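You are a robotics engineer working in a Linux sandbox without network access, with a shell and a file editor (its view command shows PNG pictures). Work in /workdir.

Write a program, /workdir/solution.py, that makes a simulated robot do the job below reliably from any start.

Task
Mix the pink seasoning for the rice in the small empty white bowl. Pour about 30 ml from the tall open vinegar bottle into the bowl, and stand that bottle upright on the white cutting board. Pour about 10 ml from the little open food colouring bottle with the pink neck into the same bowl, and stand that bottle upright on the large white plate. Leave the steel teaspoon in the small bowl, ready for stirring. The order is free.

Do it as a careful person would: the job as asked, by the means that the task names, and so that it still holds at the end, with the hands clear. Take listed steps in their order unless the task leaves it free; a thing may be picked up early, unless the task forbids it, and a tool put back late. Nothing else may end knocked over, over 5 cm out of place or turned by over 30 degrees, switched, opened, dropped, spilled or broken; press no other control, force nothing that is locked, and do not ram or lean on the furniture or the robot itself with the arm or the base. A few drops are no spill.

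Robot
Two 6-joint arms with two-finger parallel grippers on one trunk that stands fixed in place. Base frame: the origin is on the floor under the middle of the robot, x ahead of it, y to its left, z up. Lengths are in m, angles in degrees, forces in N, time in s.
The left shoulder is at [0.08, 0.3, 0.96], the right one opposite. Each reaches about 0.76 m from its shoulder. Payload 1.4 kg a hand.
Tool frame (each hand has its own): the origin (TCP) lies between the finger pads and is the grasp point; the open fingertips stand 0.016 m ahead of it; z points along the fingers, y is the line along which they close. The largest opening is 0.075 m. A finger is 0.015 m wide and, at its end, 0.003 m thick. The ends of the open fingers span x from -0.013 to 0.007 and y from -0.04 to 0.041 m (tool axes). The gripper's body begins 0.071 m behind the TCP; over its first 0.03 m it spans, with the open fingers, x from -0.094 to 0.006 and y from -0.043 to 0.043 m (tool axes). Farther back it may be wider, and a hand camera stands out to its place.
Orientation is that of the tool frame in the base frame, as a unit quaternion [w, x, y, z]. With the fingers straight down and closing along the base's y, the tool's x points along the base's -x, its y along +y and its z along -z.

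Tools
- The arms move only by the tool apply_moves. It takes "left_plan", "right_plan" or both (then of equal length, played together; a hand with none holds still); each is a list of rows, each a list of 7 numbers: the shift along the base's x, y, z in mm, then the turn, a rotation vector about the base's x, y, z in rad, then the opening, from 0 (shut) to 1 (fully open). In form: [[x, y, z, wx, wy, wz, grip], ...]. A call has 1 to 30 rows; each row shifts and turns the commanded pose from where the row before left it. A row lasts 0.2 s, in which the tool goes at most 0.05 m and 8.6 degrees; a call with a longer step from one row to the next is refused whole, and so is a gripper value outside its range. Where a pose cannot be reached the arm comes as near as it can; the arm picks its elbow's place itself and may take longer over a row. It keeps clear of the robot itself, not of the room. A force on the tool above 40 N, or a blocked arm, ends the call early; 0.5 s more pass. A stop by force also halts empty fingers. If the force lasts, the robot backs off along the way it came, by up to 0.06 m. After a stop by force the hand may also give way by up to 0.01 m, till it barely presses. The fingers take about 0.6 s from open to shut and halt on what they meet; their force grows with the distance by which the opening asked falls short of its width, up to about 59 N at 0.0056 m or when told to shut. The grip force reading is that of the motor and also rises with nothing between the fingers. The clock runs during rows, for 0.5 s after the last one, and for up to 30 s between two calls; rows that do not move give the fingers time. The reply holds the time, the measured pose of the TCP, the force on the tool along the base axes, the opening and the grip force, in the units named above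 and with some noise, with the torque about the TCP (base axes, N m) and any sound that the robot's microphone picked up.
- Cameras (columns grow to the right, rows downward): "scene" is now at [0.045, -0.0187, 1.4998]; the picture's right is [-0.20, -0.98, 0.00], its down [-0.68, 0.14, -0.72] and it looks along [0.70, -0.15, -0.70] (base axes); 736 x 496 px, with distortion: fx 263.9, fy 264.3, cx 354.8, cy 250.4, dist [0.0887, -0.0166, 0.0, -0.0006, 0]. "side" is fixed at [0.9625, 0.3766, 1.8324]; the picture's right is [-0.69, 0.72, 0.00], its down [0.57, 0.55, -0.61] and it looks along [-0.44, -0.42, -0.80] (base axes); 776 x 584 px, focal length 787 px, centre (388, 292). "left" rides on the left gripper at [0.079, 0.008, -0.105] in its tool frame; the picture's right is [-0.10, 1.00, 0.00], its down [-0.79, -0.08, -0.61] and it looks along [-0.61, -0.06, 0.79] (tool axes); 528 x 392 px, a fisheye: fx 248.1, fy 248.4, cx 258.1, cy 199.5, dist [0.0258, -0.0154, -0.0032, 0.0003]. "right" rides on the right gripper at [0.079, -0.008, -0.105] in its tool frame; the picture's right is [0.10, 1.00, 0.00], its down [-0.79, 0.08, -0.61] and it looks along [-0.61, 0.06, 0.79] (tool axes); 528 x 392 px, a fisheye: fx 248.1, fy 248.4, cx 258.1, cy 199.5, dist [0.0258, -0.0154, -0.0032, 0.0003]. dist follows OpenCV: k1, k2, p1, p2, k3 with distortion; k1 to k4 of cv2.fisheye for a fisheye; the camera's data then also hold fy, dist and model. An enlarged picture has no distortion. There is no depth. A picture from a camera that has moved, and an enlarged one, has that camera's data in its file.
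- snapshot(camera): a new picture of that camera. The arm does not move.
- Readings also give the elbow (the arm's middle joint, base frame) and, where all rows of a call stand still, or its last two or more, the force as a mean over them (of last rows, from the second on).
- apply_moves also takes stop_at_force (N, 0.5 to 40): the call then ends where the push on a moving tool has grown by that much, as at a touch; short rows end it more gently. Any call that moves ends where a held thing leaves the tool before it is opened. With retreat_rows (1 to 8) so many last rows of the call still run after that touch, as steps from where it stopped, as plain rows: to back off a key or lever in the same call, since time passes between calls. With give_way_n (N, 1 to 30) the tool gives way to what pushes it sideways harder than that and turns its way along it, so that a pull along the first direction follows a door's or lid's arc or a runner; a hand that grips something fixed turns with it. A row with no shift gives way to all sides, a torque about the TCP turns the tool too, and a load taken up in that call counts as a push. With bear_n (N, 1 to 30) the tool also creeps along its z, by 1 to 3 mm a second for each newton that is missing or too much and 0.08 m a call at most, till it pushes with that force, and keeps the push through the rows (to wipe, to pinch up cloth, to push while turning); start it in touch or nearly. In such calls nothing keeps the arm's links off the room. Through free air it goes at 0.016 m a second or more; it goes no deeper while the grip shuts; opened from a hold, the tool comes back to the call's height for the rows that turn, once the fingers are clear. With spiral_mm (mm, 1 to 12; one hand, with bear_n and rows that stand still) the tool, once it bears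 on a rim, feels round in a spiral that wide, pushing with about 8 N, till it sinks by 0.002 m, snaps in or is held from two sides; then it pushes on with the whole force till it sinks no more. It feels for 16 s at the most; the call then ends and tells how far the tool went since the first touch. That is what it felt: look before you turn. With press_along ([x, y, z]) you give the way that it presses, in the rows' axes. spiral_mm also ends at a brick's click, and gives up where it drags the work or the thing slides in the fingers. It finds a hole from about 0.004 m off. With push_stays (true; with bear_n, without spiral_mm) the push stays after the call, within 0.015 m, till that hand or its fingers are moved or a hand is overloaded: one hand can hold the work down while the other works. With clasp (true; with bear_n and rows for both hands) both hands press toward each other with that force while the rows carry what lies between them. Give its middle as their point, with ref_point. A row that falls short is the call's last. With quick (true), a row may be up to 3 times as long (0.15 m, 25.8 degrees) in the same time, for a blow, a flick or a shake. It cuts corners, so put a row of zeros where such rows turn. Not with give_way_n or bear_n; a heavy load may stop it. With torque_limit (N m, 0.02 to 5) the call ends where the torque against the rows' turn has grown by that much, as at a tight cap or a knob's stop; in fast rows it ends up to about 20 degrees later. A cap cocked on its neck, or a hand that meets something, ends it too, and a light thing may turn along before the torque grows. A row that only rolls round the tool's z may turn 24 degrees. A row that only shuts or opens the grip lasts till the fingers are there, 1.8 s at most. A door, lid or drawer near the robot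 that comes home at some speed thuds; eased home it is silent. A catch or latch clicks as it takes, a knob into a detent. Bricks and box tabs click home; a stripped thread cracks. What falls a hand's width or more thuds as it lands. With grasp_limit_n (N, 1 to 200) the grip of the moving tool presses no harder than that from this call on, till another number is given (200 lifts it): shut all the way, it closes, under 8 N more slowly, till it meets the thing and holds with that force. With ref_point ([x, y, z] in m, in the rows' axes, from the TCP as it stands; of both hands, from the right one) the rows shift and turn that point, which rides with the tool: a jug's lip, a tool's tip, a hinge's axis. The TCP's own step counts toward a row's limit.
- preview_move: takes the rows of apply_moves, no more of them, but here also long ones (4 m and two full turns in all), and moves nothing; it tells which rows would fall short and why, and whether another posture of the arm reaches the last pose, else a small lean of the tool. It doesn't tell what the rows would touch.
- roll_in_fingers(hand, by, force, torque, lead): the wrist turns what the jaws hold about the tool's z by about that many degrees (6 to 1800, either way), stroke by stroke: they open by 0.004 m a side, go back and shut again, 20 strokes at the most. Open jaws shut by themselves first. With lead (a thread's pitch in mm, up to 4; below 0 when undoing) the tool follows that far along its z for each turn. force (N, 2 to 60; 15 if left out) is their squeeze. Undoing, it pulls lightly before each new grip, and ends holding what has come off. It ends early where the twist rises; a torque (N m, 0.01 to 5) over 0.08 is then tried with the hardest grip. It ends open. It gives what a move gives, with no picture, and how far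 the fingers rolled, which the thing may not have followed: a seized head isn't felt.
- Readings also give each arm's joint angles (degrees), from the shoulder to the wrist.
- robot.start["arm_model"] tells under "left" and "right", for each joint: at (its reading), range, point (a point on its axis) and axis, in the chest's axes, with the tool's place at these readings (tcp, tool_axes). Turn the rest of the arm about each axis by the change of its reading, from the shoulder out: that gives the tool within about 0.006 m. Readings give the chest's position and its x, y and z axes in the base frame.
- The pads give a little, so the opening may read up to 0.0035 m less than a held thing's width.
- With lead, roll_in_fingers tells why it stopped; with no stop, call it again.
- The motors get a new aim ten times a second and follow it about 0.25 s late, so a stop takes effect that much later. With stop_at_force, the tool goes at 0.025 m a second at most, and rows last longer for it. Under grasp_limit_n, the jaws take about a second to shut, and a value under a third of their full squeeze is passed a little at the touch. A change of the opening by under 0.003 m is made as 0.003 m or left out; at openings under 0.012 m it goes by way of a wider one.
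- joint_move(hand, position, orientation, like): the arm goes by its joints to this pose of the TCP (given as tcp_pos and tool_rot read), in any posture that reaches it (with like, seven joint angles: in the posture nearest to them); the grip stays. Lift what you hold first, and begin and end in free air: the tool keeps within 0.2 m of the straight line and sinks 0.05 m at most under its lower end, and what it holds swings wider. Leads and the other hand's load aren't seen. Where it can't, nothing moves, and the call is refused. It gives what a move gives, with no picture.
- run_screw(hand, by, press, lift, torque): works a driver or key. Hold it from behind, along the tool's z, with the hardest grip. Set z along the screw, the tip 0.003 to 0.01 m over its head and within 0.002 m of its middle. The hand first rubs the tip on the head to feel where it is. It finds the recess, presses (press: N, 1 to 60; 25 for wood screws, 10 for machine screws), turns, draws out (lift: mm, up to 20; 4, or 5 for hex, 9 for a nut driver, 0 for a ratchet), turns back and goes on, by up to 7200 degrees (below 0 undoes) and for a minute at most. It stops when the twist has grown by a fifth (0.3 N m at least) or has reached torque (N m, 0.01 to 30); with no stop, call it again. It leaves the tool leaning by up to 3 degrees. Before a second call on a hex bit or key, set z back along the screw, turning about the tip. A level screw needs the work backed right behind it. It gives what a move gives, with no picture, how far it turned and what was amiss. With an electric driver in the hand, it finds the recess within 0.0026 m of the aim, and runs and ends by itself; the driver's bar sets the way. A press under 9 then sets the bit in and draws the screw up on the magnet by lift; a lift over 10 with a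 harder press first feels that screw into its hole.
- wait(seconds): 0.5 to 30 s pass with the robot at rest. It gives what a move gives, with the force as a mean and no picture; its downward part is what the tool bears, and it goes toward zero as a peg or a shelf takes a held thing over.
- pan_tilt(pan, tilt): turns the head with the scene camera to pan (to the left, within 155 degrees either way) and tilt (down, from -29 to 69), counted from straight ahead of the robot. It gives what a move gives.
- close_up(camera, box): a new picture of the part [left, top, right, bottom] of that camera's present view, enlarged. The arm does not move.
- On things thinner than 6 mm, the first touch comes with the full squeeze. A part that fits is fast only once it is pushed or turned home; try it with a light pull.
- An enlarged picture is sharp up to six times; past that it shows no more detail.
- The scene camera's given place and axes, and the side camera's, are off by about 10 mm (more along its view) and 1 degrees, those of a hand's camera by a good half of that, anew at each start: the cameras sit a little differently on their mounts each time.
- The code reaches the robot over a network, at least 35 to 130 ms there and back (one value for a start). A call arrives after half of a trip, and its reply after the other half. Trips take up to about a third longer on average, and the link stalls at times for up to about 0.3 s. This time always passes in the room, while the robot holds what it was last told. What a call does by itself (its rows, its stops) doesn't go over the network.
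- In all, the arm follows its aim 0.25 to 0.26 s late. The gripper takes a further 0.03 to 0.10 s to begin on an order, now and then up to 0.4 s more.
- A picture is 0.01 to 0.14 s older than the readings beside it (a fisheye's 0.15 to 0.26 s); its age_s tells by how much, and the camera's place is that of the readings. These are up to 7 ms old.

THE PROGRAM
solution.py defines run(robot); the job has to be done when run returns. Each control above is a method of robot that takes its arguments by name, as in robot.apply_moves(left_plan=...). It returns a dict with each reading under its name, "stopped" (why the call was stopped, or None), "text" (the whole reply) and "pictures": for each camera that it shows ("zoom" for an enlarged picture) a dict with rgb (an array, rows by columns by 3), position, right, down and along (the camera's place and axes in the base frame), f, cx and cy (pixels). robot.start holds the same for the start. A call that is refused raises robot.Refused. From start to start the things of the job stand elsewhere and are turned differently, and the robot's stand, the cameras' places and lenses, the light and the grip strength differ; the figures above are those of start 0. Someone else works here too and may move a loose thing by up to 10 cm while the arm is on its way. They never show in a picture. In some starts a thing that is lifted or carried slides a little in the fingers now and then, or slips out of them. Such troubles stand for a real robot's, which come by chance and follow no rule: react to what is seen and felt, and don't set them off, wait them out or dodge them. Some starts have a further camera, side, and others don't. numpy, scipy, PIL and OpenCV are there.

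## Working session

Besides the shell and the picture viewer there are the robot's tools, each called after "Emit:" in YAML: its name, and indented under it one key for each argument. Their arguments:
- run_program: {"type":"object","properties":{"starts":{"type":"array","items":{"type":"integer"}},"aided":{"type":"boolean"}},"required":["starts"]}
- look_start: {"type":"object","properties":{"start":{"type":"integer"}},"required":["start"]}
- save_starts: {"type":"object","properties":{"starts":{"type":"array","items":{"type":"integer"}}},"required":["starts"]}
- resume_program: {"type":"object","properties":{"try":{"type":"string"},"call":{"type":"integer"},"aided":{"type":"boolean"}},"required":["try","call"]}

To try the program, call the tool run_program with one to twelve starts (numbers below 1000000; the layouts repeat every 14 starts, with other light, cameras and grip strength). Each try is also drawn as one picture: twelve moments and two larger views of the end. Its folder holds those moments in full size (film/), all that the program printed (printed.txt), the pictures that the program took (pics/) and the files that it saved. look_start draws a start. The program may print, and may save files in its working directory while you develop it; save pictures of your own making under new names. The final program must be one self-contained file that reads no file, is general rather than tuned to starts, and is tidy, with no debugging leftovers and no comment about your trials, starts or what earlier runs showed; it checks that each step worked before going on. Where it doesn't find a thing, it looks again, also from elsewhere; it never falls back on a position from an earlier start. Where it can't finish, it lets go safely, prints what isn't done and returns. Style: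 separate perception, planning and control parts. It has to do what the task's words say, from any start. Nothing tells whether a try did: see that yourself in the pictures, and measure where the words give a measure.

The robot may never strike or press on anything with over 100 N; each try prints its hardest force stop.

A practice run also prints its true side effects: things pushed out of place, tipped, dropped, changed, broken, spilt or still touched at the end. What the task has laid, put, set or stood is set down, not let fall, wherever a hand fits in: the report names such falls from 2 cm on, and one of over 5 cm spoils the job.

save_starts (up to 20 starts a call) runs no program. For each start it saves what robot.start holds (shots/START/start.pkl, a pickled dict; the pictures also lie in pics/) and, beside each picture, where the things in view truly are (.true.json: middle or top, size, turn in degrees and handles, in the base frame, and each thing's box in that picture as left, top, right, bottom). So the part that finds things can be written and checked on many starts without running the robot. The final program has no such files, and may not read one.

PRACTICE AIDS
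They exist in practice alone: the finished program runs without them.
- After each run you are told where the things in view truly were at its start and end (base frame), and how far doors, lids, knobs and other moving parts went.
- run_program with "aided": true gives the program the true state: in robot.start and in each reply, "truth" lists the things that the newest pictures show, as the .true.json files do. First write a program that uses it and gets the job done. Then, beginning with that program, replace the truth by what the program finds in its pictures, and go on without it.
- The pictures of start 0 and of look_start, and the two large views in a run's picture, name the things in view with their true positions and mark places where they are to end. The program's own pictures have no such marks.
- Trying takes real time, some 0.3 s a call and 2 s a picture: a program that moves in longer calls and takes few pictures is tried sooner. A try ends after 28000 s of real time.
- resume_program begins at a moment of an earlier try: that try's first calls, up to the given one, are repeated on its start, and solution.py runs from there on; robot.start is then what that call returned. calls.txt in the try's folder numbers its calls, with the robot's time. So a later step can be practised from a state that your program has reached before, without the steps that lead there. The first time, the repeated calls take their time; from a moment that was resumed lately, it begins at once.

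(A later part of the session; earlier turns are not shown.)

Emit:
run_program:
  starts: [249,250,251,252,253,254,255,256,257,258,259,260]

```text
start 249: the program ran to its end; ended at 364 s after 230 calls; force stops 0; side effects: none; picture: runs/042_start249/film.png
truly, at the start (base frame, m): rice vinegar bottle middle [0.574, -0.292, 0.999], turned 67.0 degrees; small rice bowl middle [0.528, 0.059, 0.93], turned 39.0 degrees; board top [0.765, 0.08, 0.911], turned -88.0 degrees; food colouring bottle middle [0.383, 0.19, 0.943], turned -17.0 degrees; serving plate top [0.52, 0.32, 0.906], turned -90.0 degrees; teaspoon middle [0.39, 0.041, 0.907], turned 111.0 degrees; vinegar cap middle [0.5, -0.3, 0.908], turned -90.0 degrees; serving plate middle [0.52, 0.32, 0.91], turned -90.0 degrees; right unit drawer middle [0.577, -0.2, 0.78], slid to 0.0 (shut 0.0, open 0.475); right middle cupboard door middle [0.379, 0.276, 0.51], turned to 0.0 degrees (shut 0.0, open 108.0)
truly, at the end (base frame, m): rice vinegar bottle middle [0.718, 0.0, 1.01], turned 120.0 degrees; small rice bowl middle [0.528, 0.059, 0.93], turned 39.0 degrees; board top [0.765, 0.08, 0.911], turned -89.0 degrees; food colouring bottle middle [0.527, 0.329, 0.949], turned -1.0 degrees; serving plate top [0.52, 0.32, 0.906], turned -90.0 degrees; teaspoon middle [0.556, 0.041, 0.949], turned 138.0 degrees
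truly, parts that move: right unit drawer slides from 0 (shut) to 475 (open) mm: 0 at the start, 0 to 0 on the way, 0 at the end; right middle cupboard door turns from 0 (shut) to 108 (open) degrees: 0 at the start, 0 to 0 on the way, 0 at the end; lunch box catch turns from 0 (shut) to 100 (open) degrees: 0 at the start, 0 to 0 on the way, 0 at the end; lunch box lid turns from 0 (shut) to 105 (open) degrees: -0 at the start, -0 to -0 on the way, -0 at the end
Done: 8.8 of 10 ml colouring poured
Done: colouring bottle on the plate
Done: 30.7 of 30 ml vinegar poured
Done: vinegar bottle on the board
Done: spoon in the bowl

start 250: the program ran to its end; ended at 404 s after 247 calls; force stops 0; side effects: none; picture: runs/042_start250/film.png
truly, at the start (base frame, m): rice vinegar bottle middle [0.55, -0.15, 0.999], turned 102.0 degrees; small rice bowl middle [0.595, -0.03, 0.93], turned 105.0 degrees; board top [0.815, -0.02, 0.911], turned -88.0 degrees; food colouring bottle middle [0.473, 0.054, 0.943], turned 7.0 degrees; serving plate top [0.487, 0.229, 0.906], turned -104.0 degrees; teaspoon middle [0.409, -0.114, 0.907], turned 89.0 degrees; serving plate middle [0.487, 0.229, 0.91], turned -104.0 degrees; vinegar cap middle [0.55, -0.4, 0.908], turned -90.0 degrees; right unit drawer middle [0.627, -0.3, 0.78], slid to 0.0 (shut 0.0, open 0.475); colouring cap middle [0.65, 0.33, 0.908], turned -90.0 degrees; right middle cupboard door middle [0.429, 0.176, 0.51], turned to 0.0 degrees (shut 0.0, open 108.0)
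truly, at the end (base frame, m): rice vinegar bottle middle [0.753, -0.116, 1.01], turned 64.0 degrees; small rice bowl middle [0.595, -0.03, 0.93], turned 105.0 degrees; board top [0.815, -0.02, 0.911], turned -88.0 degrees; food colouring bottle middle [0.493, 0.231, 0.949], turned 34.0 degrees; serving plate top [0.487, 0.229, 0.906], turned -104.0 degrees; teaspoon middle [0.605, -0.066, 0.95], turned 100.0 degrees
truly, parts that move: right unit drawer slides from 0 (shut) to 475 (open) mm: 0 at the start, 0 to 0 on the way, 0 at the end; right middle cupboard door turns from 0 (shut) to 108 (open) degrees: 0 at the start, 0 to 0 on the way, 0 at the end; lunch box catch turns from 0 (shut) to 100 (open) degrees: 0 at the start, 0 to 0 on the way, 0 at the end
Done: 9.9 of 10 ml colouring poured
Done: colouring bottle on the plate
Done: 32.2 of 30 ml vinegar poured
Done: vinegar bottle on the board
Done: spoon in the bowl

start 251: the program ran to its end; ended at 405 s after 247 calls; force stops 0; side effects: none; picture: runs/042_start251/film.png
truly, at the start (base frame, m): rice vinegar bottle middle [0.384, -0.239, 0.999], turned 55.0 degrees; small rice bowl middle [0.527, -0.084, 0.93], turned -21.0 degrees; board top [0.765, 0.03, 0.911], turned -88.0 degrees; food colouring bottle middle [0.574, 0.077, 0.943], turned 134.0 degrees; serving plate top [0.52, 0.27, 0.906], turned -90.0 degrees; teaspoon middle [0.392, -0.083, 0.907], turned 90.0 degrees; vinegar cap middle [0.5, -0.35, 0.908], turned -90.0 degrees; serving plate middle [0.52, 0.27, 0.91], turned -90.0 degrees; colouring cap middle [0.6, 0.38, 0.908], turned -90.0 degrees; right unit drawer middle [0.577, -0.25, 0.78], slid to 0.0 (shut 0.0, open 0.475); right middle cupboard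 door middle [0.379, 0.226, 0.51], turned to 0.0 degrees (shut 0.0, open 108.0)
truly, at the end (base frame, m): rice vinegar bottle middle [0.722, 0.082, 1.01], turned 92.0 degrees; small rice bowl middle [0.527, -0.084, 0.93], turned -21.0 degrees; board top [0.765, 0.03, 0.911], turned -89.0 degrees; food colouring bottle middle [0.526, 0.271, 0.949], turned 149.0 degrees; serving plate top [0.52, 0.27, 0.906], turned -90.0 degrees; teaspoon middle [0.543, -0.122, 0.951], turned 103.0 degrees
truly, parts that move: right unit drawer slides from 0 (shut) to 475 (open) mm: 0 at the start, 0 to 0 on the way, 0 at the end; right middle cupboard door turns from 0 (shut) to 108 (open) degrees: 0 at the start, 0 to 0 on the way, 0 at the end
Done: 8.7 of 10 ml colouring poured
Done: colouring bottle on the plate
Done: 34.9 of 30 ml vinegar poured
Done: vinegar bottle on the board
Done: spoon in the bowl

start 252: the program ran to its end; ended at 526 s after 430 calls; force stops 0; side effects: none; picture: runs/042_start252/film.png
truly, at the start (base frame, m): rice vinegar bottle middle [0.629, -0.229, 0.999], turned -92.0 degrees; small rice bowl middle [0.502, -0.042, 0.93], turned 126.0 degrees; board top [0.815, -0.02, 0.911], turned -88.0 degrees; food colouring bottle middle [0.62, -0.039, 0.943], turned -17.0 degrees; serving plate top [0.57, 0.22, 0.906], turned -90.0 degrees; teaspoon middle [0.452, -0.214, 0.907], turned -162.0 degrees; vinegar cap middle [0.55, -0.4, 0.908], turned -90.0 degrees; serving plate middle [0.57, 0.22, 0.91], turned -90.0 degrees; right unit drawer middle [0.627, -0.3, 0.78], slid to 0.0 (shut 0.0, open 0.475); colouring cap middle [0.65, 0.33, 0.908], turned -90.0 degrees; right middle cupboard door middle [0.429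, 0.176, 0.51], turned to 0.0 degrees (shut 0.0, open 108.0)
truly, at the end (base frame, m): rice vinegar bottle middle [0.762, -0.089, 1.01], turned -98.0 degrees; small rice bowl middle [0.502, -0.042, 0.93], turned 126.0 degrees; board top [0.815, -0.02, 0.911], turned -89.0 degrees; food colouring bottle middle [0.572, 0.225, 0.949], turned 8.0 degrees; serving plate top [0.57, 0.22, 0.906], turned -90.0 degrees; teaspoon middle [0.452, -0.214, 0.907], turned -162.0 degrees; vinegar cap middle [0.55, -0.4, 0.908], turned -90.0 degrees
truly, parts that move: right unit drawer slides from 0 (shut) to 475 (open) mm: 0 at the start, 0 to 0 on the way, 0 at the end; right middle cupboard door turns from 0 (shut) to 108 (open) degrees: 0 at the start, 0 to 0 on the way, 0 at the end; lunch box catch turns from 0 (shut) to 100 (open) degrees: 0 at the start, 0 to 0 on the way, 0 at the end
Trying again: not found: vinegar
Trying again: not found: vinegar
Trying again: not found: vinegar
Trying again: not found: vinegar
Trying again: not found: vinegar
Trying again: not found: vinegar
Trying again: not found: vinegar
Trying again: not found: vinegar
Trying again: not found: vinegar
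Trying again: not found: vinegar
Trying again: not found: vinegar
Giving up: GiveUp('serve did not work')
Done: 9.5 of 10 ml colouring poured
Done: colouring bottle on the plate
Done: 28.9 of 30 ml vinegar poured
NOT done: vinegar bottle on the board
NOT done: spoon in the bowl

start 253: the program ran to its end; ended at 400 s after 264 calls; force stops 0; side effects: none; picture: runs/042_start253/film.png
truly, at the start (base frame, m): rice vinegar bottle middle [0.526, -0.28, 0.999], turned 117.0 degrees; small rice bowl middle [0.552, -0.116, 0.93], turned 173.0 degrees; board top [0.765, -0.07, 0.911], turned -88.0 degrees; food colouring bottle middle [0.42, 0.016, 0.943], turned 169.0 degrees; serving plate top [0.435, 0.205, 0.906], turned 89.0 degrees; teaspoon middle [0.379, -0.257, 0.907], turned 92.0 degrees; serving plate middle [0.435, 0.205, 0.91], turned 89.0 degrees; vinegar cap middle [0.5, -0.45, 0.908], turned -90.0 degrees; right unit drawer middle [0.577, -0.35, 0.78], slid to 0.0 (shut 0.0, open 0.475); colouring cap middle [0.6, 0.28, 0.908], turned -90.0 degrees; left middle cupboard door middle [0.379, 0.574, 0.51], turned to 0.0 degrees (shut 0.0, open 108.0)
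truly, at the end (base frame, m): rice vinegar bottle middle [0.713, -0.176, 1.01], turned 102.0 degrees; small rice bowl middle [0.552, -0.116, 0.93], turned 173.0 degrees; board top [0.765, -0.07, 0.911], turned -89.0 degrees; food colouring bottle middle [0.435, 0.203, 0.949], turned 179.0 degrees; serving plate top [0.435, 0.205, 0.906], turned 89.0 degrees; teaspoon middle [0.591, -0.113, 0.951], turned -176.0 degrees; vinegar cap middle [0.5, -0.45, 0.908], turned -90.0 degrees
truly, parts that move: right unit drawer slides from 0 (shut) to 475 (open) mm: 0 at the start, 0 to 0 on the way, 0 at the end; left middle cupboard door turns from 0 (shut) to 108 (open) degrees: 0 at the start, 0 to 0 on the way, 0 at the end; lunch box catch turns from 0 (shut) to 100 (open) degrees: 0 at the start, 0 to 0 on the way, 0 at the end
Trying again: the spoon is not where it was
Done: 10.9 of 10 ml colouring poured
Done: colouring bottle on the plate
Done: 29.6 of 30 ml vinegar poured
Done: vinegar bottle on the board
Done: spoon in the bowl

start 254: the program ran to its end; ended at 366 s after 233 calls; force stops 0; side effects: none; picture: runs/042_start254/film.png
truly, at the start (base frame, m): rice vinegar bottle middle [0.568, -0.224, 0.999], turned -75.0 degrees; small rice bowl middle [0.529, -0.008, 0.93], turned -125.0 degrees; board top [0.765, 0.03, 0.911], turned -88.0 degrees; food colouring bottle middle [0.482, 0.126, 0.943], turned 71.0 degrees; serving plate top [0.52, 0.27, 0.906], turned -90.0 degrees; teaspoon middle [0.372, 0.066, 0.907], turned -75.0 degrees; serving plate middle [0.52, 0.27, 0.91], turned -90.0 degrees; vinegar cap middle [0.5, -0.35, 0.908], turned -90.0 degrees; right unit drawer middle [0.577, -0.25, 0.78], slid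 to 0.0 (shut 0.0, open 0.475); colouring cap middle [0.6, 0.38, 0.908], turned -90.0 degrees; right middle cupboard door middle [0.379, 0.226, 0.51], turned to 0.0 degrees (shut 0.0, open 108.0)
truly, at the end (base frame, m): rice vinegar bottle middle [0.715, -0.066, 1.01], turned -59.0 degrees; small rice bowl middle [0.529, -0.008, 0.93], turned -125.0 degrees; board top [0.765, 0.03, 0.911], turned -88.0 degrees; food colouring bottle middle [0.529, 0.265, 0.949], turned 108.0 degrees; serving plate top [0.52, 0.27, 0.906], turned -90.0 degrees; teaspoon middle [0.564, 0.022, 0.954], turned -139.0 degrees
truly, parts that move: right unit drawer slides from 0 (shut) to 475 (open) mm: 0 at the start, 0 to 0 on the way, 0 at the end; right middle cupboard door turns from 0 (shut) to 108 (open) degrees: 0 at the start, 0 to 0 on the way, 0 at the end; lunch box catch turns from 0 (shut) to 100 (open) degrees: 0 at the start, 0 to 0 on the way, 0 at the end; lunch box lid turns from 0 (shut) to 105 (open) degrees: -0 at the start, -0 to -0 on the way, -0 at the end
Done: 9.8 of 10 ml colouring poured
Done: colouring bottle on the plate
Done: 30.3 of 30 ml vinegar poured
Done: vinegar bottle on the board
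Done: spoon in the bowl

start 255: the program ran to its end; ended at 422 s after 263 calls; force stops 0; side effects: none; picture: runs/042_start255/film.png
truly, at the start (base frame, m): rice vinegar bottle middle [0.547, -0.33, 0.999], turned -12.0 degrees; small rice bowl middle [0.524, -0.128, 0.93], turned 158.0 degrees; board top [0.765, -0.02, 0.911], turned -88.0 degrees; food colouring bottle middle [0.546, 0.04, 0.943], turned -7.0 degrees; serving plate top [0.445, 0.232, 0.906], turned 112.0 degrees; teaspoon middle [0.418, -0.164, 0.907], turned -89.0 degrees; serving plate middle [0.445, 0.232, 0.91], turned 112.0 degrees; vinegar cap middle [0.5, -0.4, 0.908], turned -90.0 degrees; right unit drawer middle [0.577, -0.3, 0.78], slid to 0.0 (shut 0.0, open 0.475); colouring cap middle [0.6, 0.33, 0.908], turned -90.0 degrees; right middle cupboard door middle [0.379, 0.176, 0.51], turned to 0.0 degrees (shut 0.0, open 108.0)
truly, at the end (base frame, m): rice vinegar bottle middle [0.716, -0.137, 1.01], turned 25.0 degrees; small rice bowl middle [0.524, -0.128, 0.93], turned 158.0 degrees; board top [0.765, -0.02, 0.911], turned -88.0 degrees; food colouring bottle middle [0.446, 0.221, 0.949], turned 32.0 degrees; serving plate top [0.445, 0.232, 0.906], turned 112.0 degrees; teaspoon middle [0.566, -0.124, 0.952], turned -172.0 degrees; vinegar cap middle [0.5, -0.4, 0.908], turned -90.0 degrees
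truly, parts that move: right unit drawer slides from 0 (shut) to 475 (open) mm: 0 at the start, 0 to 0 on the way, 0 at the end; right middle cupboard door turns from 0 (shut) to 108 (open) degrees: 0 at the start, 0 to 0 on the way, 0 at the end; lunch box catch turns from 0 (shut) to 100 (open) degrees: 0 at the start, 0 to 0 on the way, 0 at the end
Trying again: the colouring is not quite where it was expected
Trying again: the bowl is not seen where it was
Done: 9.0 of 10 ml colouring poured
Done: colouring bottle on the plate
Done: 29.6 of 30 ml vinegar poured
Done: vinegar bottle on the board
Done: spoon in the bowl

start 256: the program ran to its end; ended at 464 s after 302 calls; force stops 0; side effects: none; picture: runs/042_start256/film.png
truly, at the start (base frame, m): rice vinegar bottle middle [0.692, -0.32, 0.999], turned 90.0 degrees; small rice bowl middle [0.57, -0.035, 0.93], turned 4.0 degrees; board top [0.815, -0.02, 0.911], turned -88.0 degrees; food colouring bottle middle [0.425, 0.054, 0.943], turned 75.0 degrees; serving plate top [0.487, 0.273, 0.906], turned -20.0 degrees; teaspoon middle [0.507, -0.195, 0.907], turned -1.0 degrees; serving plate middle [0.487, 0.273, 0.91], turned -20.0 degrees; vinegar cap middle [0.55, -0.4, 0.908], turned -90.0 degrees; right unit drawer middle [0.627, -0.3, 0.78], slid to 0.0 (shut 0.0, open 0.475); colouring cap middle [0.65, 0.33, 0.908], turned -90.0 degrees; right middle cupboard door middle [0.429, 0.176, 0.51], turned to 0.0 degrees (shut 0.0, open 108.0)
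truly, at the end (base frame, m): rice vinegar bottle middle [0.746, -0.14, 1.01], turned 119.0 degrees; small rice bowl middle [0.57, -0.035, 0.93], turned 4.0 degrees; board top [0.815, -0.02, 0.911], turned -89.0 degrees; food colouring bottle middle [0.494, 0.269, 0.949], turned 104.0 degrees; serving plate top [0.487, 0.273, 0.906], turned -20.0 degrees; teaspoon middle [0.578, -0.067, 0.949], turned 93.0 degrees
truly, parts that move: right unit drawer slides from 0 (shut) to 475 (open) mm: 0 at the start, 0 to 0 on the way, 0 at the end; right middle cupboard door turns from 0 (shut) to 108 (open) degrees: 0 at the start, 0 to 0 on the way, 0 at the end; lunch box catch turns from 0 (shut) to 100 (open) degrees: 0 at the start, 0 to 0 on the way, 0 at the end; lunch box lid turns from 0 (shut) to 105 (open) degrees: -0 at the start, -0 to -0 on the way, -0 at the end
Trying again: the right arm has stopped in row 2 (right hand): the held thing left the tool; the commanded pose is now the measured one
Trying again: the right arm has stopped in row 7 (right hand): the held thing left the tool; the commanded pose is now the measured one
Done: 8.7 of 10 ml colouring poured
Done: colouring bottle on the plate
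Done: 34.6 of 30 ml vinegar poured
Done: vinegar bottle on the board
Done: spoon in the bowl

start 257: the program ran to its end; ended at 422 s after 255 calls; force stops 0; side effects: none; picture: runs/042_start257/film.png
truly, at the start (base frame, m): rice vinegar bottle middle [0.44, -0.271, 0.999], turned 11.0 degrees; small rice bowl middle [0.537, -0.008, 0.93], turned -87.0 degrees; board top [0.765, 0.03, 0.911], turned -88.0 degrees; food colouring bottle middle [0.579, 0.129, 0.943], turned 61.0 degrees; serving plate top [0.52, 0.27, 0.906], turned -90.0 degrees; teaspoon middle [0.393, -0.082, 0.907], turned -143.0 degrees; vinegar cap middle [0.5, -0.35, 0.908], turned -90.0 degrees; serving plate middle [0.52, 0.27, 0.91], turned -90.0 degrees; colouring cap middle [0.6, 0.38, 0.908], turned -90.0 degrees; right unit drawer middle [0.577, -0.25, 0.78], slid to 0.0 (shut 0.0, open 0.475); right middle cupboard door middle [0.379, 0.226, 0.51], turned to 0.0 degrees (shut 0.0, open 108.0)
truly, at the end (base frame, m): rice vinegar bottle middle [0.717, 0.084, 1.01], turned 40.0 degrees; small rice bowl middle [0.537, -0.008, 0.93], turned -87.0 degrees; board top [0.765, 0.03, 0.911], turned -89.0 degrees; food colouring bottle middle [0.528, 0.274, 0.949], turned 71.0 degrees; serving plate top [0.52, 0.27, 0.906], turned -90.0 degrees; teaspoon middle [0.57, 0.01, 0.951], turned -145.0 degrees
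truly, parts that move: right unit drawer slides from 0 (shut) to 475 (open) mm: 0 at the start, 0 to 0 on the way, 0 at the end; right middle cupboard door turns from 0 (shut) to 108 (open) degrees: 0 at the start, 0 to 0 on the way, 0 at the end
Trying again: the colouring is not quite where it was expected
Done: 10.1 of 10 ml colouring poured
Done: colouring bottle on the plate
Done: 30.4 of 30 ml vinegar poured
Done: vinegar bottle on the board
Done: spoon in the bowl

start 258: the program ran to its end; ended at 389 s after 246 calls; force stops 0; side effects: none; picture: runs/042_start258/film.png
truly, at the start (base frame, m): rice vinegar bottle middle [0.582, -0.207, 0.999], turned -82.0 degrees; small rice bowl middle [0.521, -0.063, 0.93], turned 21.0 degrees; board top [0.765, 0.03, 0.911], turned -88.0 degrees; food colouring bottle middle [0.563, 0.077, 0.943], turned -152.0 degrees; serving plate top [0.428, 0.366, 0.906], turned 75.0 degrees; teaspoon middle [0.385, 0.074, 0.907], turned 97.0 degrees; vinegar cap middle [0.5, -0.35, 0.908], turned -90.0 degrees; serving plate middle [0.428, 0.366, 0.91], turned 75.0 degrees; right unit drawer middle [0.577, -0.25, 0.78], slid to 0.0 (shut 0.0, open 0.475); colouring cap middle [0.6, 0.38, 0.908], turned -90.0 degrees
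truly, at the end (base frame, m): rice vinegar bottle middle [0.715, -0.091, 1.01], turned -69.0 degrees; small rice bowl middle [0.521, -0.063, 0.93], turned 21.0 degrees; board top [0.765, 0.03, 0.911], turned -88.0 degrees; food colouring bottle middle [0.432, 0.357, 0.949], turned -107.0 degrees; serving plate top [0.428, 0.366, 0.906], turned 75.0 degrees; teaspoon middle [0.554, -0.087, 0.952], turned 145.0 degrees; serving plate middle [0.428, 0.366, 0.91], turned 75.0 degrees; vinegar cap middle [0.5, -0.35, 0.908], turned -90.0 degrees
truly, parts that move: right unit drawer slides from 0 (shut) to 475 (open) mm: 0 at the start, 0 to 0 on the way, 0 at the end; lunch box catch turns from 0 (shut) to 100 (open) degrees: 0 at the start, 0 to 0 on the way, 0 at the end; lunch box lid turns from 0 (shut) to 105 (open) degrees: -0 at the start, -0 to -0 on the way, -0 at the end; right middle cupboard door turns from 0 (shut) to 108 (open) degrees: 0 at the start, 0 to 0 on the way, 0 at the end
Done: 9.9 of 10 ml colouring poured
Done: colouring bottle on the plate
Done: 34.0 of 30 ml vinegar poured
Done: vinegar bottle on the board
Done: spoon in the bowl

start 259: the program ran to its end; ended at 470 s after 284 calls; force stops 0; side effects: none; picture: runs/042_start259/film.png
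truly, at the start (base frame, m): rice vinegar bottle middle [0.687, -0.268, 0.999], turned 53.0 degrees; small rice bowl middle [0.563, -0.138, 0.93], turned 70.0 degrees; board top [0.815, -0.02, 0.911], turned -88.0 degrees; food colouring bottle middle [0.648, 0.002, 0.943], turned -78.0 degrees; serving plate top [0.488, 0.258, 0.906], turned 174.0 degrees; teaspoon middle [0.414, -0.032, 0.907], turned -98.0 degrees; serving plate middle [0.488, 0.258, 0.91], turned 174.0 degrees; vinegar cap middle [0.55, -0.4, 0.908], turned -90.0 degrees; right unit drawer middle [0.627, -0.3, 0.78], slid to 0.0 (shut 0.0, open 0.475); colouring cap middle [0.65, 0.33, 0.908], turned -90.0 degrees; right middle cupboard door middle [0.429, 0.176, 0.51], turned to 0.0 degrees (shut 0.0, open 108.0)
truly, at the end (base frame, m): rice vinegar bottle middle [0.735, 0.076, 1.01], turned 99.0 degrees; small rice bowl middle [0.563, -0.138, 0.93], turned 70.0 degrees; board top [0.815, -0.02, 0.911], turned -89.0 degrees; food colouring bottle middle [0.499, 0.26, 0.949], turned -52.0 degrees; serving plate top [0.488, 0.258, 0.906], turned 174.0 degrees; teaspoon middle [0.599, -0.118, 0.952], turned -149.0 degrees
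truly, parts that move: right unit drawer slides from 0 (shut) to 475 (open) mm: 0 at the start, 0 to 0 on the way, 0 at the end; right middle cupboard door turns from 0 (shut) to 108 (open) degrees: 0 at the start, 0 to 0 on the way, 0 at the end; lunch box catch turns from 0 (shut) to 100 (open) degrees: 0 at the start, 0 to 0 on the way, 0 at the end; lunch box lid turns from 0 (shut) to 105 (open) degrees: -0 at the start, -0 to -0 on the way, -0 at the end
Done: 8.6 of 10 ml colouring poured
Done: colouring bottle on the plate
Done: 33.3 of 30 ml vinegar poured
Done: vinegar bottle on the board
Done: spoon in the bowl

start 260: the program ran to its end; ended at 469 s after 287 calls; force stops 0; side effects: none; picture: runs/042_start260/film.png
truly, at the start (base frame, m): rice vinegar bottle middle [0.44, -0.178, 0.999], turned -157.0 degrees; small rice bowl middle [0.524, -0.049, 0.93], turned 66.0 degrees; board top [0.765, 0.03, 0.911], turned -88.0 degrees; food colouring bottle middle [0.584, 0.116, 0.943], turned 26.0 degrees; serving plate top [0.468, 0.379, 0.906], turned -95.0 degrees; teaspoon middle [0.41, -0.05, 0.907], turned -90.0 degrees; vinegar cap middle [0.5, -0.35, 0.908], turned -90.0 degrees; serving plate middle [0.468, 0.379, 0.91], turned -95.0 degrees; right unit drawer middle [0.577, -0.25, 0.78], slid to 0.0 (shut 0.0, open 0.475); colouring cap middle [0.6, 0.38, 0.908], turned -90.0 degrees; right middle cupboard door middle [0.379, 0.226, 0.51], turned to 0.0 degrees (shut 0.0, open 108.0)
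truly, at the end (base frame, m): rice vinegar bottle middle [0.706, 0.118, 1.01], turned -125.0 degrees; small rice bowl middle [0.524, -0.049, 0.93], turned 66.0 degrees; board top [0.765, 0.03, 0.911], turned -88.0 degrees; food colouring bottle middle [0.48, 0.375, 0.949], turned 52.0 degrees; serving plate top [0.468, 0.379, 0.906], turned -95.0 degrees; teaspoon middle [0.557, -0.023, 0.952], turned -164.0 degrees; serving plate middle [0.468, 0.379, 0.91], turned -95.0 degrees
truly, parts that move: right unit drawer slides from 0 (shut) to 475 (open) mm: 0 at the start, 0 to 0 on the way, 0 at the end; right middle cupboard door turns from 0 (shut) to 108 (open) degrees: 0 at the start, 0 to 0 on the way, 0 at the end
Trying again: the left arm has stopped in row 6 (left hand): the held thing left the tool; the commanded pose is now the measured one
Done: 9.4 of 10 ml colouring poured
Done: colouring bottle on the plate
Done: 30.6 of 30 ml vinegar poured
Done: vinegar bottle on the board
Done: spoon in the bowl
```

View /workdir/runs/042_start252/film.png

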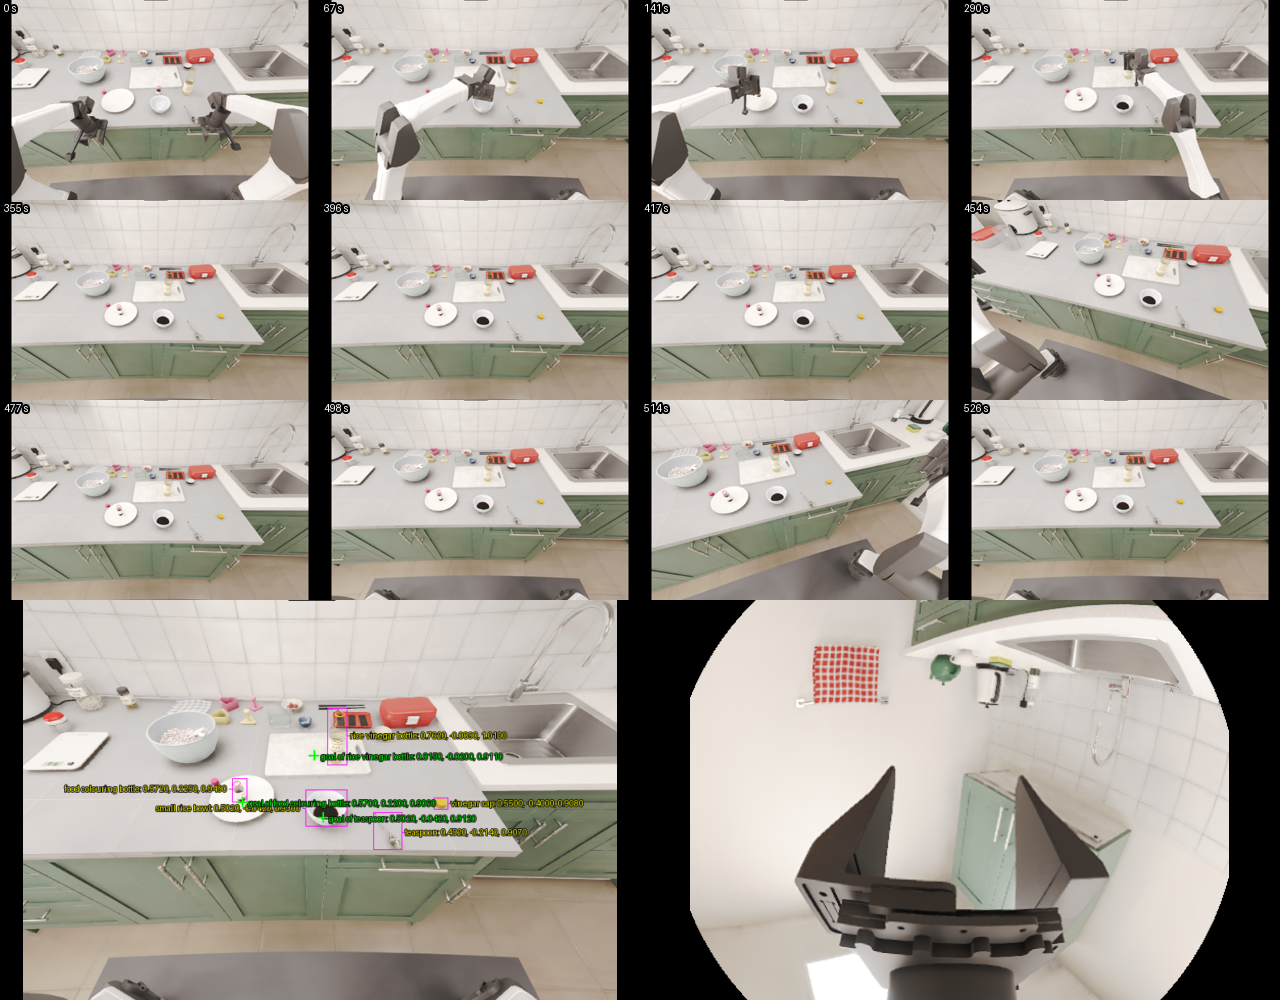

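```bash
cd /workdir/dev; ls ../runs/042_start252/pics | grep png | tr '\n' ' ' | cut -c1-3000; echo; sed -n 1,330p parts/20_perception.py
```

```text
000_left.png 000_right.png 000_scene.png 000_side.png 007_left.png 011_zoom.png 015_zoom.png 016_right.png 020_zoom.png 024_zoom.png 026_scene.png 027_zoom.png 028_zoom.png 029_zoom.png 030_zoom.png 037_zoom.png 038_zoom.png 039_zoom.png 044_zoom.png 047_zoom.png 052_zoom.png 061_zoom.png 062_zoom.png 065_zoom.png 068_zoom.png 072_zoom.png 073_zoom.png 077_zoom.png 078_zoom.png 082_zoom.png 084_zoom.png 085_zoom.png 089_zoom.png 091_zoom.png 092_zoom.png 096_zoom.png 097_zoom.png 101_zoom.png 103_zoom.png 104_zoom.png 108_zoom.png 110_zoom.png 111_zoom.png 115_zoom.png 116_zoom.png 118_zoom.png 119_zoom.png 126_zoom.png 131_zoom.png 132_zoom.png 133_zoom.png 134_zoom.png 135_zoom.png 136_zoom.png 137_zoom.png 139_zoom.png 141_zoom.png 147_zoom.png 148_zoom.png 149_zoom.png 152_zoom.png 155_zoom.png 158_zoom.png 165_right.png 166_zoom.png 169_zoom.png 172_right.png 176_zoom.png 177_right.png 180_zoom.png 181_right.png 185_zoom.png 186_right.png 189_zoom.png 192_zoom.png 193_right.png 196_zoom.png 198_zoom.png 199_right.png 203_zoom.png 205_zoom.png 206_right.png 209_zoom.png 212_zoom.png 213_right.png 216_zoom.png 218_zoom.png 219_right.png 223_zoom.png 224_right.png 227_right.png 231_zoom.png 232_zoom.png 235_scene.png 236_zoom.png 237_zoom.png 239_scene.png 240_zoom.png 241_zoom.png 243_scene.png 244_zoom.png 245_zoom.png 247_scene.png 248_zoom.png 249_zoom.png 251_right.png 253_zoom.png 254_zoom.png 256_scene.png 257_zoom.png 258_zoom.png 260_scene.png 261_zoom.png 262_zoom.png 264_scene.png 265_zoom.png 266_zoom.png 268_scene.png 269_zoom.png 270_zoom.png 272_right.png 274_zoom.png 275_zoom.png 277_scene.png 278_zoom.png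 279_zoom.png 281_scene.png 282_zoom.png 283_zoom.png 285_scene.png 286_zoom.png 287_zoom.png 289_scene.png 290_zoom.png 291_zoom.png 293_right.png 295_zoom.png 296_zoom.png 298_scene.png 299_zoom.png 300_zoom.png 302_scene.png 303_zoom.png 304_zoom.png 306_scene.png 307_zoom.png 308_zoom.png 310_scene.png 311_zoom.png 312_zoom.png 314_right.png 316_zoom.png 317_zoom.png 319_scene.png 320_zoom.png 321_zoom.png 323_scene.png 324_zoom.png 325_zoom.png 327_scene.png 328_zoom.png 329_zoom.png 331_scene.png 332_zoom.png 333_zoom.png 335_right.png 337_zoom.png 338_zoom.png 340_scene.png 341_zoom.png 342_zoom.png 344_scene.png 345_zoom.png 346_zoom.png 348_scene.png 349_zoom.png 350_zoom.png 352_scene.png 353_zoom.png 354_zoom.png 356_right.png 358_zoom.png 359_zoom.png 361_scene.png 362_zoom.png 363_zoom.png 365_scene.png 366_zoom.png 367_zoom.png 369_scene.png 370_zoom.png 371_zoom.png 373_scene.png 374_zoom.png 375_zoom.png 377_right.png 379_zoom.png 380_zoom.png 382_scene.png 383_zoom.png 384_zoom.png 386_scene.png 387_zoom.png 388_zoom.png 390_scene.png 391_zoom.png 392_zoom.png 394_scene.png 395_zoom.png 396_zoom.png 398_right.png 400_zoom.png 401_zoom.png 403_scene.png 404_zoom.png 405_zoom.png 407_scene.png 408_zoom.png 409_zoom.png 411_scene.png 412_zoom.png 413_zoom.png 415_scene.png 416_zoom.png 417_zoom.png 419_right.png 4

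# ======================================================================================
# Perception
# ======================================================================================

class View:
    """A picture with its camera: lens data, and the camera's pose (x right, y down, z ahead)."""

    def __init__(self, picture, pose=None):
        self.picture = picture
        self.rgb = np.asarray(picture["rgb"], np.float32)
        self.focal = np.array([picture["f"], picture.get("fy", picture["f"])], float)
        self.centre = np.array([picture["cx"], picture["cy"]], float)
        self.pose = self.given_pose(picture) if pose is None else pose

    @staticmethod
    def given_pose(picture):
        pose = shift(*picture["position"])
        axes = np.array([picture["right"], picture["down"], picture["along"]], float)
        pose[:3, :3] = Rotation.from_matrix(axes.T).as_matrix()
        return pose

    def pixels(self, points):
        local = (points - place(self.pose)) @ self.pose[:3, :3]
        aside, ahead = local[..., :2], local[..., 2:]
        k = self.picture.get("dist")
        if self.picture.get("model") == "fisheye":
            out = np.maximum(norm(aside, axis=-1, keepdims=True), 1e-9)
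            angle = np.arctan2(out, ahead)
            flat = aside / out * angle * np.polyval([*k[::-1], 1], angle ** 2)
        else:
            flat = aside / np.maximum(ahead, 1e-3)
            if k is not None:
                flat = flat * np.polyval([k[4], k[1], k[0], 1], (flat ** 2).sum(-1, keepdims=True))
        return flat * self.focal + self.centre

    def shows(self, pixels):
        return ((pixels > 1) & (pixels < np.subtract(self.rgb.shape[1::-1], 2))).all(-1)

    def sample(self, image, points):
        """The values of an image of this view at the given points of the room."""
        pixels = self.pixels(points)
        return map_coordinates(image, (pixels[..., 1], pixels[..., 0]), order=1, mode="nearest")

    def box_round(self, points):
        """The box round these points, cut to the picture."""
        pixels = self.pixels(points).reshape(-1, 2)
        size = np.array(self.rgb.shape[1::-1])
        low = np.clip(pixels.min(0), 0, size - 24)
        return [int(value) for value in (*low, *np.clip(pixels.max(0), low + 24, size))]


def joined(views, focal=900.0):
    """One picture from enlarged parts of the same camera's view."""
    corners = np.array([(np.array([(0, 0), view.rgb.shape[1::-1]]) - view.centre) / view.focal for view in views])
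    low, high = corners[:, 0].min(0) * focal, corners[:, 1].max(0) * focal
    size = tuple(int(value) for value in high - low)
    total = np.zeros((*size[::-1], 4), np.float32)
    for view in views:
        scale = focal / view.focal
        matrix = np.c_[np.diag(scale), -low - view.centre * scale]
        inside = np.pad(np.ones(np.subtract(view.rgb.shape[:2], 2), np.float32), 1)
        weight = cv2.distanceTransform(inside.astype(np.uint8), cv2.DIST_L1, 3)[..., None]
        total += cv2.warpAffine(np.concatenate([view.rgb * weight, weight], -1), matrix, size)
    rgb = total[..., :3] / np.maximum(total[..., 3:], 1e-3)
    return View({"rgb": rgb, "f": focal, "cx": -low[0], "cy": -low[1]}, views[0].pose)


# ---- general tools: find a shape roughly in a plan view, then fit its lines exactly ----

def brightness(view):
    return np.log(view.rgb.mean(-1) + 10)


def tint(view, absorbed):
    """How much darker one colour channel is than both others: green for pink, blue for yellow."""
    others = np.delete(view.rgb, absorbed, -1).min(-1)
    return np.log((others + 30) / (view.rgb[..., absorbed] + 30))


def best_of(matches):
    return max(matches, key=lambda match: match[0])


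def blurred(image, cells):
    return cv2.GaussianBlur(image, (0, 0), cells)


class PlanView:
    """What a camera sees on one level, laid out as a map of a part of the counter."""

    def __init__(self, view, z, area, margin, cell):
        self.cell = cell
        x, y = (np.arange(low - margin, high + margin, cell) for low, high in area.T)
        self.points = np.stack(np.broadcast_arrays(x[:, None], y, z), -1)
        self.searched = ((self.points[..., :2] >= area[0]) & (self.points[..., :2] <= area[1])).all(-1)
        self.pixels = view.pixels(self.points).astype(np.float32)
        self.inside = view.shows(self.pixels)

    def of(self, image):
        return cv2.remap(image, self.pixels, None, cv2.INTER_LINEAR, borderMode=cv2.BORDER_REPLICATE)

    def best_match(self, evidence, parts, turns=(0,)):
        """The score and pose at which the weakest part of a shape fits best.

        A part is two sets of points: where there should be evidence, and where there should not.
        """
        half = int(max(norm(points, axis=1).max() for part in parts for points in part) / self.cell) + 2
        evidence = evidence.astype(np.float32)
        best = -np.inf, None
        for angle in turns:
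            score = np.where(self.searched, np.inf, -1)
            for part in parts:
                kernel = np.zeros((2 * half + 1,) * 2, np.float32)
                for points, sign in zip(part, (1, -1)):
                    cells = np.rint(carry(turn(Z, angle), points)[:, :2] / self.cell).astype(int) + half
                    np.add.at(kernel, tuple(cells.T), sign / len(points))
                score = np.minimum(score, cv2.filter2D(evidence, -1, kernel, borderType=cv2.BORDER_CONSTANT))
            index = np.unravel_index(score.argmax(), score.shape)
            if score[index] > best[0]:
                best = score[index], shift(*self.points[index][:2], COUNTER) @ turn(Z, angle)
        return best


@dataclass
class Lines:
    """Lines on a thing, in its frame: points and their directions.

    With a width they are stripes brighter than both sides; without, edges brighter on the left.
    """
    points: np.ndarray
    directions: np.ndarray
    width: float = 0.0
    contrast: float = 0.02

    @staticmethod
    def arcs(radius, z, degrees, *look):
        return Lines(circle(radius, z, degrees), circle(1, 0, degrees + 90), *look)


def trace(view, images, lines, pose, reach):
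    """Looks across each point of the lines: where the line truly is, its normal, and if it was found.

    At each point the image counts in which the line is clearest.
    """
    points = carry(pose, lines.points)
    pixels = view.pixels(points)
    along = view.pixels(points + 1e-4 * lines.directions @ pose[:3, :3].T) - pixels
    scale = norm(view.pixels(points + 1e-4 * view.pose[:3, 1]) - pixels, axis=-1, keepdims=True) / 1e-4
    normals = along[:, ::-1] * [-1, 1] / norm(along, axis=-1, keepdims=True) * scale
    step = 0.0002
    side = max(int(lines.width / step), 4)
    offsets = np.arange(-int(reach / step) - side, int(reach / step) + side + 1) * step
    across = pixels[:, None] + normals[:, None] * offsets[:, None]
    values = [map_coordinates(image, (across[..., 1], across[..., 0]), order=1, mode="nearest") for image in images]
    values = gaussian_filter1d(values, side / 3)
    before, middle, after = values[..., :-2 * side], values[..., side:-side], values[..., 2 * side:]
    response = (middle - np.maximum(before, after) if lines.width else before - after).max(0)
    offsets = offsets[side:-side]
    best = (response * (1 - 0.4 * (offsets / reach) ** 2)).argmax(1)
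    near = np.abs(offsets - offsets[best, None]) < side * step
    peak = np.maximum(response - 0.6 * response[np.arange(len(best)), best, None], 0) * near + 1e-12
    offset = (peak * offsets).sum(1) / peak.sum(1)
    found = (response[np.arange(len(best)), best] > lines.contrast) & view.shows(pixels)
    return pixels + normals * offset[:, None], normals / scale ** 2, found


def nudged(pose, change):
    """The pose shifted (m) and turned (degrees) in its own frame."""
    return pose @ stepped(np.eye(4), change[:3], np.radians(change[3:]))


def robust_fit(misses, values, noise, outlier):
    """Values that make the misses small. Each value is expected within about 1 of zero."""
    unit = np.eye(len(values))
    for _ in range(6):
        miss = misses(values)
        slopes = np.array([(misses(values + 1e-4 * step) - miss) / 1e-4 for step in unit])
        weighted = slopes / (1 + (miss / outlier) ** 2) ** 2 / noise ** 2
        values = values - np.linalg.solve(weighted @ slopes.T + unit, weighted @ miss + values)
    return values


def fit_lines(view, images, lines_at, start, spread, reaches, expected=None):
    """Fits a thing's pose to its lines. Gives the pose and, line by line, which points were seen.

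    The spread tells how far each of the six freedoms may plausibly lie from the expected pose.
    """
    expected = start if expected is None else expected
    move, spin = step_between(np.eye(4), inv(expected) @ start)
    spread = np.asarray(spread, float)
    change = np.r_[move, np.degrees(spin)] / np.maximum(spread, 1e-9) * (spread > 0)
    for reach in reaches:
        pose = nudged(expected, change * spread)
        traces = [(lines.points, *trace(view, images, lines, pose, reach)) for lines in lines_at(pose)]
        points, targets, normals, found = (np.concatenate(column) for column in zip(*traces))

        def misses(values):
            pixels = view.pixels(carry(nudged(expected, values * spread), points))
            return ((pixels - targets) * normals).sum(-1) * found

        change = robust_fit(misses, change, 0.0004, reach / 2)
    seen = found & (np.abs(misses(change)) < reaches[-1] / 2)
    return nudged(expected, change * spread), np.split(seen, np.cumsum([len(part[0]) for part in traces])[:-1])


# ---- the things, as the scene camera sees them ----

WORK_AREA = np.array([(0.30, -0.55), (0.80, 0.55)])

ROUND = np.arange(0, 360, 10)


def area_round(pose, reach):
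    return place(pose)[:2] + np.array([[-reach], [reach]])


def middle_of(name, pose):
    return pose @ shift(SPOON_LENGTH / 2) if name == "spoon" else pose


def rim_lines(radius, z):
    return Lines.arcs(radius, z, np.arange(0, 360, 4.0))


def board_lines():
    x, y = BOARD_SIZE / 2
    part = np.linspace(-0.85, 0.85, 24)
    sides = [(turn(Z, angle), out, long) for angle, out, long in ((0, x, y), (90, y, x), (180, x, y), (270, y, x))]
    points = [carry(side, place(shift(out, part * long, BOARD_TOP))) for side, out, long in sides]
    return Lines(np.concatenate(points), np.repeat([side[:3, 1] for side, _, _ in sides], len(part), 0))


OUTLINES = {"bowl": rim_lines(BOWL_RADIUS, BOWL_RIM), "plate": rim_lines(PLATE_RADIUS, PLATE_RIM),
            "board": board_lines()}


def outline(name, eye, pose):
    """The edge of the board, plate or bowl; of the bowl also its body, as far as it stands out below the rim."""
    eye, lines = carry(inv(pose), eye[None])[0], [OUTLINES[name]]
    for radius, z, slopes in BOWL_BENDS if name == "bowl" else ():
        limits = np.arccos(np.clip((radius + np.multiply(slopes, eye[2] - z)) / norm(eye[:2]), -1, 1))
        arc = np.degrees(np.linspace(*limits, 8))
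        lines.append(Lines.arcs(radius, z, heading(eye) + np.r_[arc, -arc]))
    return lines


def whiteness(view, name):
    """Images that set a white thing off from its ground; the bowl is a little blue as well."""
    light, blue = brightness(view), np.log((view.rgb[..., 2] + 10) / (view.rgb[..., 0] + 10))
    return [light, light + 2 * blue] if name == "bowl" else [light]


def fit_outline(view, name, pose, spread, reaches):
    """How much of an outline is seen close to a pose, and where exactly."""
    pose, seen = fit_lines(view, whiteness(view, name), lambda pose: outline(name, place(view.pose), pose),
                           pose, spread, reaches)
    return np.concatenate(seen).mean(), pose


def on_counter(view, name, pose):
    """The pose on the counter that lies on the same line of sight."""
    height = OUTLINES[name].points[0, 2]
    eye, sight = place(view.pose), place(pose @ shift(z=height)) - place(view.pose)
    middle = eye + sight * (COUNTER + height - eye[2]) / sight[2]
    return shift(*middle[:2], COUNTER) @ turn(Z, heading(pose[:3, 0]))


def find_outline(view, name, area):
    """The board, plate or bowl, by its outline. The camera's distance is not taken for exact."""
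    lines, lights = OUTLINES[name], whiteness(view, name)
    size, height = norm(lines.points[0, :2]), lines.points[0, 2]
    fits = []
    for nearer in (-0.018, 0.0, 0.018, 0.036):
        plan = PlanView(view, COUNTER + height + nearer, area, size + 0.05, 0.001 + size / 45)
        inward = np.cross([0, 0, 1], lines.directions) * 1.5 * plan.cell
        for light in lights:
            relief = blurred(plan.of(light), 0.8) - blurred(plan.of(light), 3)
            pose = plan.best_match(np.tanh(relief / 0.025), [(lines.points + inward, lines.points - inward)],
                                   np.arange(-90, 90, 2.5) if name == "board" else (0,))[1]
            fits.append(fit_outline(view, name, shift(z=nearer) @ pose, (0.03, 0.03, 0.02, 0, 0, 10),
                                    (4 * plan.cell, 0.006, 0.004 if name == "bowl" else 0.006)))
    seen, pose = best_of(fits)
    return seen, on_counter(view, name, pose)


def find_ring(view, bottle, area, foot):
    """An upright bottle with its foot at the given height, by its neck ring."""
    radius, height = bottle.ring
    plan = PlanView(view, foot + height, area, 0.03, 0.001)
    colour = blurred(plan.of(tint(view, bottle.absorbs)), 0.8)
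    thin = cv2.morphologyEx(colour, cv2.MORPH_TOPHAT, np.ones((9, 9), np.uint8))
    beside = np.r_[circle(radius - 0.006, 0, ROUND), circle(radius + 0.006, 0, ROUND)]
    score, pose = plan.best_match(np.tanh(thin / 0.2), [(circle(radius, 0, ROUND), beside)])
    return score, shift(z=foot - COUNTER) @ pose


def find_cap(view, bottle, area, hidden):
    plan = PlanView(view, COUNTER + 0.012, area, 0.035, 0.002)
    colour = np.tanh(np.maximum(plan.of(tint(view, bottle.absorbs)), 0) / 0.4) * (plan.of(hidden) == 0)
    top = np.r_[circle(0.4 * bottle.mouth, 0, ROUND), circle(bottle.mouth, 0, ROUND)]
    return plan.best_match(colour, [(top, circle(bottle.mouth + 0.016, 0, ROUND))])


def spoon_parts():
    """Both flanks of the scoop, the handle and its end, about the middle of the spoon."""
    x, y = grid(np.arange(-0.016, SPOON_LENGTH + 0.018, 0.001), np.arange(-0.03, 0.0301, 0.001))
    scoop = (np.hypot((x - 0.022) / 0.022, y / 0.0145) - 1) * 0.0145
    handle = np.hypot(x - np.clip(x, 0.04, SPOON_LENGTH - 0.003), y) - 0.003
    clear = (np.minimum(scoop, handle) > 0.006) & (np.minimum(scoop, handle) < 0.014)
    parts = [((scoop < 0) & (side * y > 0.005), clear & (x < 0.065)) for side in (1, -1)]
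    parts += [((handle < 0) & (x > 0.05), clear & (x > 0.05)),
              ((handle < 0) & (x > 0.11), clear & (x > SPOON_LENGTH))]
    points = place(shift(x - SPOON_LENGTH / 2, y))
    return [(points[on], points[off]) for on, off in parts]


def covered(view, things):
    """Where in the picture these things are."""
    mask = np.zeros(view.rgb.shape[:2], np.uint8)
    for name in things:
        points = (OUTLINES[name].points * 1.05 if name == "board" else
                  np.concatenate([circle(r + thickness + 0.002, z, ROUND) for _, z, r, thickness in BULK[name]]))
        pixels = np.clip(view.pixels(carry(things[name], points)), -4000, 4000)
        cv2.fillConvexPoly(mask, cv2.convexHull(pixels.astype(np.int32)), 1)
    return mask


def find_spoon(view, area, hidden, turns=range(0, 360, 6)):
    """The spoon on the counter, by its glints and dark reflections on the even grey ground."""
    plan = PlanView(view, COUNTER + 0.006, area, SPOON_LENGTH / 2 + 0.02, 0.0015)
```

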